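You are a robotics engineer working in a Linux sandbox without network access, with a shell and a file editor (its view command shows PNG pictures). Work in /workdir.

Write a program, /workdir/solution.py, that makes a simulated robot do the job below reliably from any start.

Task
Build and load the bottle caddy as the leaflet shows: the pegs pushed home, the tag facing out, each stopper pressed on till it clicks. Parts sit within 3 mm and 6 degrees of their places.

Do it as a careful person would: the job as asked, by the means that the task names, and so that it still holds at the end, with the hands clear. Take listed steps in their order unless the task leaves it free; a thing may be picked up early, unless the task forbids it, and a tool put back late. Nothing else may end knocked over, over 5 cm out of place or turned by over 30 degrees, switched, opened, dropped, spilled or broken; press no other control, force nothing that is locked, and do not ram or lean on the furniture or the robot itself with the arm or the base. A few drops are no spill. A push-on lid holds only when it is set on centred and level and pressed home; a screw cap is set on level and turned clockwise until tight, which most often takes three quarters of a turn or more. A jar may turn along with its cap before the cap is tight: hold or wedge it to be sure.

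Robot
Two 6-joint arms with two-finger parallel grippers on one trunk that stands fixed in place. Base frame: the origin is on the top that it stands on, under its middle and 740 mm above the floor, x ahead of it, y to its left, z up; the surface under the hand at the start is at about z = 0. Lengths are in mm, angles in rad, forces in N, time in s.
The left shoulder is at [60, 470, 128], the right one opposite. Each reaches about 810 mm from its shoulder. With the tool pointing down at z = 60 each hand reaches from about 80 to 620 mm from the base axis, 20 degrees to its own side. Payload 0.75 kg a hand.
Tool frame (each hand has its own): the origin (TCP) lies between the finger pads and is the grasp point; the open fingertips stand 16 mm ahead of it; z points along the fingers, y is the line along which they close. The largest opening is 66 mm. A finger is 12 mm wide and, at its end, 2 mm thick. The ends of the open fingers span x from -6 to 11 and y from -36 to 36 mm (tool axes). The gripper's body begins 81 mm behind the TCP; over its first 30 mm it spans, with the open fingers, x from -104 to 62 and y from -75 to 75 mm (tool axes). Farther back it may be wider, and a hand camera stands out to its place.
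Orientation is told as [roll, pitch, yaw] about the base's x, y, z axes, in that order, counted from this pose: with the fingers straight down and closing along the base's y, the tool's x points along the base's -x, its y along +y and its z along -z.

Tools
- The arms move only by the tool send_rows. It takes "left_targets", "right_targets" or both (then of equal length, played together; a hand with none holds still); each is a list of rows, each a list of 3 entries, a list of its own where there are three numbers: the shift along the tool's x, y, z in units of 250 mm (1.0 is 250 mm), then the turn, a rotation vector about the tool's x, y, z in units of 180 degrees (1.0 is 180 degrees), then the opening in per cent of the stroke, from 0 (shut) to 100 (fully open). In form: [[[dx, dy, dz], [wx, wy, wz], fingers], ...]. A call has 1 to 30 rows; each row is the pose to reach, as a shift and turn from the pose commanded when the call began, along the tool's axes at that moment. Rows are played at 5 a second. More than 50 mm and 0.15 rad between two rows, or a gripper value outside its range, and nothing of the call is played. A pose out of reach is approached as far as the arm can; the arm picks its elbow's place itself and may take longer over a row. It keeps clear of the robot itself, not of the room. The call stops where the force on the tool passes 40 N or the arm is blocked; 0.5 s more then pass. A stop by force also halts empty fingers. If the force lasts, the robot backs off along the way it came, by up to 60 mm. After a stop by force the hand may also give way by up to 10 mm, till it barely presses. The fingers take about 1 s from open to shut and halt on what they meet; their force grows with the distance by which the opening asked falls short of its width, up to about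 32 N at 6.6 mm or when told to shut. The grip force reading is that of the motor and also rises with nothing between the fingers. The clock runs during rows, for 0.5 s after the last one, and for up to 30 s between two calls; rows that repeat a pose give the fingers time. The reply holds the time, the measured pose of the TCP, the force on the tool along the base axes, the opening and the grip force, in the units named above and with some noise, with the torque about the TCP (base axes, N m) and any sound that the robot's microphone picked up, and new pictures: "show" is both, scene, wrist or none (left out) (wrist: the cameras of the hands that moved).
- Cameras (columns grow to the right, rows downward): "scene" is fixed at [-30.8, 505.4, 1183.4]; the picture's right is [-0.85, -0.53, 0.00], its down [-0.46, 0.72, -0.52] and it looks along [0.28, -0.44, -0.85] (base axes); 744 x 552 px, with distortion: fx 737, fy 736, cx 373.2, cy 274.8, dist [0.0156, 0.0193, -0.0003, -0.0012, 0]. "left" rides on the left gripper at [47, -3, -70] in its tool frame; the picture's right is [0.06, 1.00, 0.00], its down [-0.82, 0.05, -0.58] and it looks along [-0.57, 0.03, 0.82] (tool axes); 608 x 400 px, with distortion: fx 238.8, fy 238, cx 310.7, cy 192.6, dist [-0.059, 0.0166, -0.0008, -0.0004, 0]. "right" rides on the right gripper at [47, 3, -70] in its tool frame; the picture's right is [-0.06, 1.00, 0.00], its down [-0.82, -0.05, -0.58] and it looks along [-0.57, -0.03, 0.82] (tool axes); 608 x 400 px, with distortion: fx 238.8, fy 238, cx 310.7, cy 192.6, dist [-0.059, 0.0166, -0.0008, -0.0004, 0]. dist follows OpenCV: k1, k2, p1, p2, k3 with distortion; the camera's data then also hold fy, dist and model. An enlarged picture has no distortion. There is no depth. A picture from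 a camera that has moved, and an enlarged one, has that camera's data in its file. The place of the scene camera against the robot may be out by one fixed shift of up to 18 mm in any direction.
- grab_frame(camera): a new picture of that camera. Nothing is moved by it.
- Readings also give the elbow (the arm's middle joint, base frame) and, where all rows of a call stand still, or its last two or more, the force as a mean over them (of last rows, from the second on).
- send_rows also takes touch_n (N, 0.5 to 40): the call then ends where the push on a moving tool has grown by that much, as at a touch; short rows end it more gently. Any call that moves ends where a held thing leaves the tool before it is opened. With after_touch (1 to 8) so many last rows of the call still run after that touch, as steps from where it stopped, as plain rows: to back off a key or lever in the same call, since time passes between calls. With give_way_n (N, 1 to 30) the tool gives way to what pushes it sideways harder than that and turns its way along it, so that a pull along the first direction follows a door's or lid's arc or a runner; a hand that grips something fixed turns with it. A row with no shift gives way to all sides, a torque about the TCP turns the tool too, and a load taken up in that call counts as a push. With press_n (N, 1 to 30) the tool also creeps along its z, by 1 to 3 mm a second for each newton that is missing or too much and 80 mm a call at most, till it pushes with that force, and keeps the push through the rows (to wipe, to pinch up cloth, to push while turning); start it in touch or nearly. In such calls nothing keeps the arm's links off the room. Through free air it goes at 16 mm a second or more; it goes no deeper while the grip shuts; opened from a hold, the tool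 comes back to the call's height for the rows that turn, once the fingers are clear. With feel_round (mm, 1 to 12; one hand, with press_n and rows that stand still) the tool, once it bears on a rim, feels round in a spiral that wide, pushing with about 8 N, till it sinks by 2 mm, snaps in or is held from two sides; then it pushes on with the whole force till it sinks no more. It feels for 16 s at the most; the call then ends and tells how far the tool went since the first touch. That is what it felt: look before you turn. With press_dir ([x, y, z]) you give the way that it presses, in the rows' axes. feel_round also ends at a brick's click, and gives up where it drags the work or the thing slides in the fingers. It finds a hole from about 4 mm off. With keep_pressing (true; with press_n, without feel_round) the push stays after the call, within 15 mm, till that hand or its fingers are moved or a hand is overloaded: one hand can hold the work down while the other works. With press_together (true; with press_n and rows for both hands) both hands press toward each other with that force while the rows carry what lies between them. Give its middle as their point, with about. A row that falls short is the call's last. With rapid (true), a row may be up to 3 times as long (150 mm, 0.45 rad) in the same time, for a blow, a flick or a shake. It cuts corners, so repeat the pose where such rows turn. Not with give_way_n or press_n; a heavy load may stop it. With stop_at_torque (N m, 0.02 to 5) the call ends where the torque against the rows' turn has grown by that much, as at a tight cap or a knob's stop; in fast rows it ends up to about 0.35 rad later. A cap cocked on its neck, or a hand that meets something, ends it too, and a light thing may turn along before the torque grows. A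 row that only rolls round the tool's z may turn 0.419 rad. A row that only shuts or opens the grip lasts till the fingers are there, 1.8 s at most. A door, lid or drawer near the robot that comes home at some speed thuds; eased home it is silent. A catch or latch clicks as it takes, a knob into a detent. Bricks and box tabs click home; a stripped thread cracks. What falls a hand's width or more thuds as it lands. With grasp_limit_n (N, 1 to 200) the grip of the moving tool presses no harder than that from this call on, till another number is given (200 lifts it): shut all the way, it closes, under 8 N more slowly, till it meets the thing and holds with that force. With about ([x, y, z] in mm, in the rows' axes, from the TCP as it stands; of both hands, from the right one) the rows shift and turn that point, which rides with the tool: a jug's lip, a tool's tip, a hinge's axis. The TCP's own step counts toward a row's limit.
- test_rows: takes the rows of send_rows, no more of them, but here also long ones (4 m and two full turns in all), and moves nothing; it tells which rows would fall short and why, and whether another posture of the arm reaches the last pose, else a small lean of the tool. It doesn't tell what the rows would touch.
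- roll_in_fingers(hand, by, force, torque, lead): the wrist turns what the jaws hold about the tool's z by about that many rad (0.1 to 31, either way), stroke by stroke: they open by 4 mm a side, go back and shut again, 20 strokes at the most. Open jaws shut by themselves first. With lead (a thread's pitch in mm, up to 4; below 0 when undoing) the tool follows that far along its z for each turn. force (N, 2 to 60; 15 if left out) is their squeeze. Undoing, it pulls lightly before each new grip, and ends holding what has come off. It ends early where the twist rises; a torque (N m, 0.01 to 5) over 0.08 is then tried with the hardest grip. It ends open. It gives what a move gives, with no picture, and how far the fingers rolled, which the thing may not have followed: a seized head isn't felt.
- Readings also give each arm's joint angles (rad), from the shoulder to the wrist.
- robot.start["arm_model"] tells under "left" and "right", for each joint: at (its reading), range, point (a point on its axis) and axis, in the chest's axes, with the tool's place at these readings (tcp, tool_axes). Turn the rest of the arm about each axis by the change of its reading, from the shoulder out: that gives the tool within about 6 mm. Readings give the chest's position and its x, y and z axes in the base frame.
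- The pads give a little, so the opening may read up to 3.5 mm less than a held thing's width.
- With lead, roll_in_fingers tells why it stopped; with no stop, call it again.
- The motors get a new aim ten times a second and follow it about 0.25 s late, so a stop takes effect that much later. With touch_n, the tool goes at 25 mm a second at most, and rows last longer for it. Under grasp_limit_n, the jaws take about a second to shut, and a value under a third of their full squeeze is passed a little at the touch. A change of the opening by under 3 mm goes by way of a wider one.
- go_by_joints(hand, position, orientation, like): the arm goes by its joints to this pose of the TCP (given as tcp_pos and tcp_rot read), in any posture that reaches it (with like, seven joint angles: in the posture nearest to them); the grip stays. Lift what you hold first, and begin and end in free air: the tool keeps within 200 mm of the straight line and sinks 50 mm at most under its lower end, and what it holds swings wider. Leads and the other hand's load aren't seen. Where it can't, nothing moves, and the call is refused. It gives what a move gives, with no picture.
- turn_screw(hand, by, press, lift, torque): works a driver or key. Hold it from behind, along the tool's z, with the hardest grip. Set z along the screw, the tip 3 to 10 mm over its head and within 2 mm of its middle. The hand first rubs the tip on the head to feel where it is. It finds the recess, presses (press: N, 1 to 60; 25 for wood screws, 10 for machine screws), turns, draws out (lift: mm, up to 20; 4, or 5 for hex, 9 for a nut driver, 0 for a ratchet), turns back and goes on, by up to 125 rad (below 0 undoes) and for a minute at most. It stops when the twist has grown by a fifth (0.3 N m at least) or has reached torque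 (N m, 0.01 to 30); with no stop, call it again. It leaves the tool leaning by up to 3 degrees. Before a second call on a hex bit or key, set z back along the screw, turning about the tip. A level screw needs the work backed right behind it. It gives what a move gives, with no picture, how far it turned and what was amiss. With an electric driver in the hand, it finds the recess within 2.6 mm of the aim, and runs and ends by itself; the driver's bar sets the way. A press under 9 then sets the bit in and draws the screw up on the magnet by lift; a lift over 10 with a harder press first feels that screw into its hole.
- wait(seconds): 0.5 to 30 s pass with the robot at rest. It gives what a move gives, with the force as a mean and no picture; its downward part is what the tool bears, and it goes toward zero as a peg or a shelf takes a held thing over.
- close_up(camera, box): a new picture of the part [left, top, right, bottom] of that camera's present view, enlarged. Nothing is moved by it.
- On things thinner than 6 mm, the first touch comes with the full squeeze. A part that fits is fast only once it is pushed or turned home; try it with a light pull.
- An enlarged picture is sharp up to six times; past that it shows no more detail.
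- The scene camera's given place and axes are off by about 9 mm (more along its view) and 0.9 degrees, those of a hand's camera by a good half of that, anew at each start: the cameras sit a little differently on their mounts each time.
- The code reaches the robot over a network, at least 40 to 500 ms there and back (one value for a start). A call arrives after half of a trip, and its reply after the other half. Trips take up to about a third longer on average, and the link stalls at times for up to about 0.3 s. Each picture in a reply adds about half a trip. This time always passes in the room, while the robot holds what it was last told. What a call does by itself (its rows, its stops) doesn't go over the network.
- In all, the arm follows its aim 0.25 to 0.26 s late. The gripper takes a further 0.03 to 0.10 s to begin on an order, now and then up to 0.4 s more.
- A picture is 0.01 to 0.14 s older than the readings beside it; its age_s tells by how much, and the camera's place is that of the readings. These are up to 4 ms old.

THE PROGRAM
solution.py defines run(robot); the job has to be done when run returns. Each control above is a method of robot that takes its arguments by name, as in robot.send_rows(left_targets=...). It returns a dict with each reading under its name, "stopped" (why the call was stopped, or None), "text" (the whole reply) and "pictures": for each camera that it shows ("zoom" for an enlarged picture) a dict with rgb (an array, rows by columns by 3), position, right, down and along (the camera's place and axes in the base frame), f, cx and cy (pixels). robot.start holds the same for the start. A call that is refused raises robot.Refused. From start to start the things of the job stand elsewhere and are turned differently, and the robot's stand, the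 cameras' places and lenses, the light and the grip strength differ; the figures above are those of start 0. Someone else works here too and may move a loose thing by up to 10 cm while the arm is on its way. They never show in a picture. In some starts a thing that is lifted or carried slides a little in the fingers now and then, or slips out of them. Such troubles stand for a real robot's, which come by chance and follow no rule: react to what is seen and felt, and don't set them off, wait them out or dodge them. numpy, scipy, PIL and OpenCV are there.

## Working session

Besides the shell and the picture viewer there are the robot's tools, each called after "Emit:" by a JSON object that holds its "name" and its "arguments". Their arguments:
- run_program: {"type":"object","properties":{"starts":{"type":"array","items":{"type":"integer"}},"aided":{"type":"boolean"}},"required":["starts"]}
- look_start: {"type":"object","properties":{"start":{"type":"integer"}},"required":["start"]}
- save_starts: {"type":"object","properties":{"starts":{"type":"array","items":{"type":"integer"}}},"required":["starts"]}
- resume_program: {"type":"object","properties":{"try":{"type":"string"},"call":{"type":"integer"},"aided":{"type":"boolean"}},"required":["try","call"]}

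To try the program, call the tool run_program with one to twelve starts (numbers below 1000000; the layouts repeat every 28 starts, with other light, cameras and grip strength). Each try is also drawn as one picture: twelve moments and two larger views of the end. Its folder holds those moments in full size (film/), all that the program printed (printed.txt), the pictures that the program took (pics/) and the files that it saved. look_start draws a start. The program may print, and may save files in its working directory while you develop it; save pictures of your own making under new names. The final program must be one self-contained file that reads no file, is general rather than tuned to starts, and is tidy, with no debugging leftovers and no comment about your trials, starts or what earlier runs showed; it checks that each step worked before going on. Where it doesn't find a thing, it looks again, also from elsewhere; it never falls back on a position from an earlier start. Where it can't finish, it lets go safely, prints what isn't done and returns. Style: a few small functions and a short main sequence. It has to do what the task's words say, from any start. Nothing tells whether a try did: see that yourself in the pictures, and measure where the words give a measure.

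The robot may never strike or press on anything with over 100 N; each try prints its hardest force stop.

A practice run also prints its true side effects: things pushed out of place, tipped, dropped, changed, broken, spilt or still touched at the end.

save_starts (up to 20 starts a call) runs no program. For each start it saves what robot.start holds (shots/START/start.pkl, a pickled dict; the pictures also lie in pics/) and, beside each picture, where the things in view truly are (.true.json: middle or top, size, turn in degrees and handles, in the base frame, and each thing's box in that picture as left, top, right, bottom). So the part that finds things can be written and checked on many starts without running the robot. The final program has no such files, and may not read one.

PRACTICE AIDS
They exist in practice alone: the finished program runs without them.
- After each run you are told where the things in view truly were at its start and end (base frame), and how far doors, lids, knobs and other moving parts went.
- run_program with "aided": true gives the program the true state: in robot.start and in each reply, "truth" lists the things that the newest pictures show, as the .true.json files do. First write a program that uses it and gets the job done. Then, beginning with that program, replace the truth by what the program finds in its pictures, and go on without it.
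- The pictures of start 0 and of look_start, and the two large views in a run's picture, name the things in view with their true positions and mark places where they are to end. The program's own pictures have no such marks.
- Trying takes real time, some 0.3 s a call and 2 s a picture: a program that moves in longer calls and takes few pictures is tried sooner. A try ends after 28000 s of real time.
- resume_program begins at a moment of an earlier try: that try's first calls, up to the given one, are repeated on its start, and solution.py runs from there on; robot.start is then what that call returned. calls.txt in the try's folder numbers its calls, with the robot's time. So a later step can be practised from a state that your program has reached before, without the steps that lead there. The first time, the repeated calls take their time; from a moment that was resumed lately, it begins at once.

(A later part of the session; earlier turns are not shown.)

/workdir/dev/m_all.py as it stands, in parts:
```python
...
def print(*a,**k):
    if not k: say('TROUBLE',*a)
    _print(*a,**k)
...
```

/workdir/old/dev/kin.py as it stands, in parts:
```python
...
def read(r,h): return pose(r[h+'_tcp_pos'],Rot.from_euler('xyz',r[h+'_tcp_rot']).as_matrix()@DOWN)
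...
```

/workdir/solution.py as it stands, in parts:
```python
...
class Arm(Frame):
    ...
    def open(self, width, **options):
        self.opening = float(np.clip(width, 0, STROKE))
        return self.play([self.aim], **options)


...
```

View /workdir/runs/038_start291/film.png

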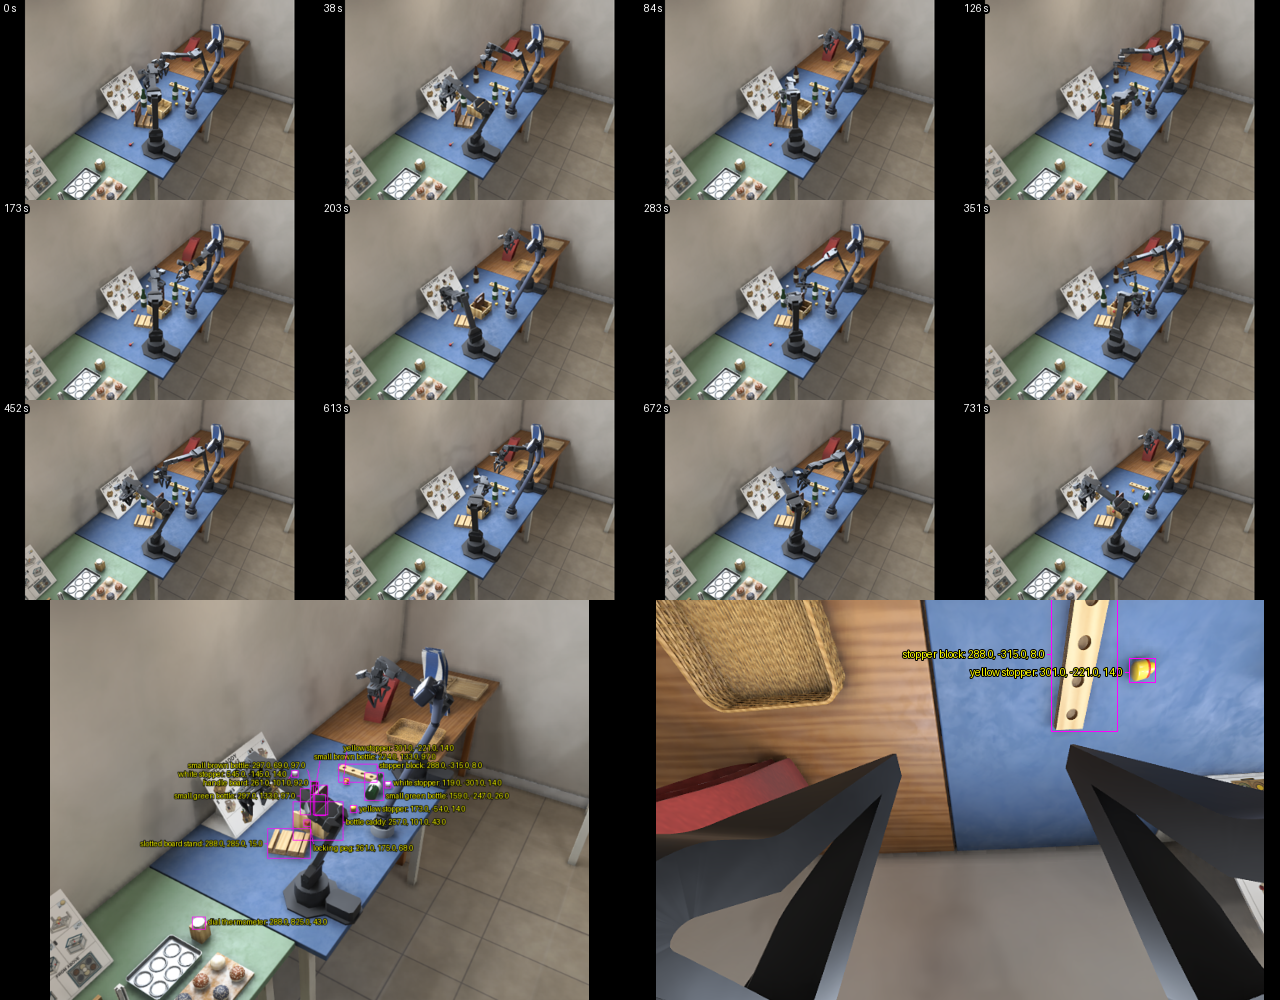

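```bash
cd /workdir && cmp solution.py keep/clean_1500.py && echo same && wc -l solution.py && python3 -c "import ast,sys; ast.parse(open('solution.py').read()); print('parses')" && grep -nE "open\(|pickle|np\.load|imread|imwrite|truth|\.save" solution.py; grep -n "^def \|^class " solution.py | wc -l
```

```text
same
2310 solution.py
parses
970:    def open(self, width, **options):
1033:        arm.open(STROKE)
1344:    arm.open(width + 44)
1355:        arm.open(0, grasp_limit_n=squeeze)
1357:            arm.open(width + 18)
1405:        arm.open(arm.width + gap, rest=3)
1663:            arm.open(0)
1952:        arm.open(width + 18)
2147:        arm.open(arm.width + 16)
2152:        arm.open(STROKE)
130
```

```bash
cd /workdir && sed -n 1,60p solution.py && echo ... && tail -n 90 solution.py
```

```text
"""Builds and loads the bottle caddy: divider, handle, two pegs, tag, four bottles and four stoppers.

The parts are found by their colours and measured by fitting their shapes to the edges in the pictures. One Kalman
filter holds their poses together with the errors of the arms and cameras. For each step the hand and grip are chosen
by reach and clearance; one hand fits the part while the other watches or holds the caddy, and the part is then
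measured in its seat before the next step begins. Lengths are in mm.
"""
import itertools
import re
from contextlib import contextmanager, suppress
from functools import partial

import cv2
import numpy as np
from scipy import ndimage
from scipy.spatial.transform import Rotation

cv2.setNumThreads(1)
DEG = np.pi / 180
DOWN = np.diag([-1.0, 1.0, -1.0, 1.0])
UP = np.array([0.0, 0.0, 1.0])
CHANCE = np.random.default_rng(0)
norm = np.linalg.norm


class Trouble(Exception):
    """A step did not work out."""


class Lost(Exception):
    """A thing that the job needs is gone."""


def cheapest(options):
    """Of tuples that begin with a cost, the one with the least."""
    return min(options, key=lambda option: option[0], default=(np.inf,))


# ---------------------------------------------------------------- poses (4 x 4, mm)

def shift(x=0.0, y=0.0, z=0.0):
    pose = np.eye(4)
    pose[:3, 3] = x, y, z
    return pose


def turn(x=0.0, y=0.0, z=0.0):
    pose = np.eye(4)
    pose[:3, :3] = cv2.Rodrigues(np.array([x, y, z], float))[0]
    return pose


def inverse(pose):
    back = np.eye(4)
    back[:3, :3] = pose[:3, :3].T
    back[:3, 3] = -pose[:3, 3] @ pose[:3, :3]
    return back


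def apply(pose, points):
...
            return
        for step in doubtful:
            do_step(arms, step, caddy)
        for step in astray:
            reset_bottle(arms, step, caddy)
    print("Not done: a bottle or stopper is put in, but isn't seen within 3 mm and 6 degrees of its place.")


def best_pinch(arms, step):
    """The cost, arm and grip that best reach a peg in its hole."""
    rated = {arm: step.kind.taking(arm, step.part, step.part.pose, step.costs) for arm in arms}
    return cheapest((costs.min(), arm, step.kind.grips[costs.argmin()]) for arm, costs in rated.items())


def pinch_peg(arms, step, caddy):
    """Pinch a peg's head lightly, which turns it square in its hole; first draw the caddy nearer if need be."""
    def effort():
        return max(best_pinch(arms, each)[0] for each in PEGS)

    for each in PEGS:
        arms[0].world.place(each.part, each.seat @ DROOPED, SEATED, caddy)
    _, *shove = best_shift(arms, caddy, effort) if effort() == np.inf else (0,)
    if shove:
        shift_caddy(caddy, *shove)
    cost, arm, grip = best_pinch(arms, step)
    if cost == np.inf:
        raise Trouble("no hand reaches the peg")
    take(arm, step.part, grip, step.kind.width, 0, squeeze=4)
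    let_go(arm, caddy, gap=26)
    arm.glide(arm.pose @ shift(z=-40), 50)


def square_pegs(arms, caddy):
    """The pegs roll in their holes while the caddy is loaded: pinch them till both are seen to sit square."""
    askew, unseen = set(PEGS), set(PEGS)
    for attempt, step in enumerate(PEGS * 7):
        try:
            if step in askew:
                askew, unseen = askew - {step}, set(PEGS)
                pinch_peg(arms, step, caddy)
            elif step in unseen:
                offset = measure(arms, step, caddy)
                if norm(offset[:3, 3]) < 3 and norm(to_twist(offset)[3:]) < min(6, 5 + attempt / 8) * DEG:
                    unseen.remove(step)
                else:
                    askew.add(step)
        except (Trouble, arms[0].robot.Refused) as trouble:
            print(f"{step.name}: {trouble}")
            regroup(arms, step, caddy, afresh=False)
    if unseen:
        print("Not done: a peg is put in, but isn't seen within 3 mm and 6 degrees of its place.")


def wake(arms):
    """Raise the arms and draw them in."""
    for arm in arms:
        arm.anchor()
        with suppress(Trouble):
            arm.glide(arm.shoulder @ shift(*380 * unit((arm.pose - arm.shoulder)[:2, 3]), 200) @ DOWN, 200)
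    for arm in arms:
        park(arm)


def retire(arms):
    """Put down what is still held and take the hands out of the way."""
    for arm in sorted(arms, key=lambda arm: arm.load is None) * 2:
        with suppress(Trouble, arm.robot.Refused):
            draw_back(arm)
            if arm.load:
                set_aside(arm)
            park(arm)


def run(robot):
    world, steps = World(), BUILDING + LOADING + CLOSING
    arms = [Arm(robot, side, world) for side in ("left", "right")]
    arms[0].partner, arms[1].partner = arms[::-1]
    try:
        wake(arms)
        take_stock(arms)
        caddy, = world.all(CADDY)
        steps = BUILDING + farthest_first(LOADING, arms[1], caddy) + farthest_first(CLOSING, arms[1], caddy)
        while steps:
            do_step(arms, steps[0], caddy)
            steps.pop(0)
        check_bottles(arms, caddy)
        square_pegs(arms, caddy)
    except (Trouble, Lost, robot.Refused) as reason:
        print(f"Stopped, as {reason}. Not done:", *(f"{step.name}," for step in steps), "the last check of all parts.")
    retire(arms)
```

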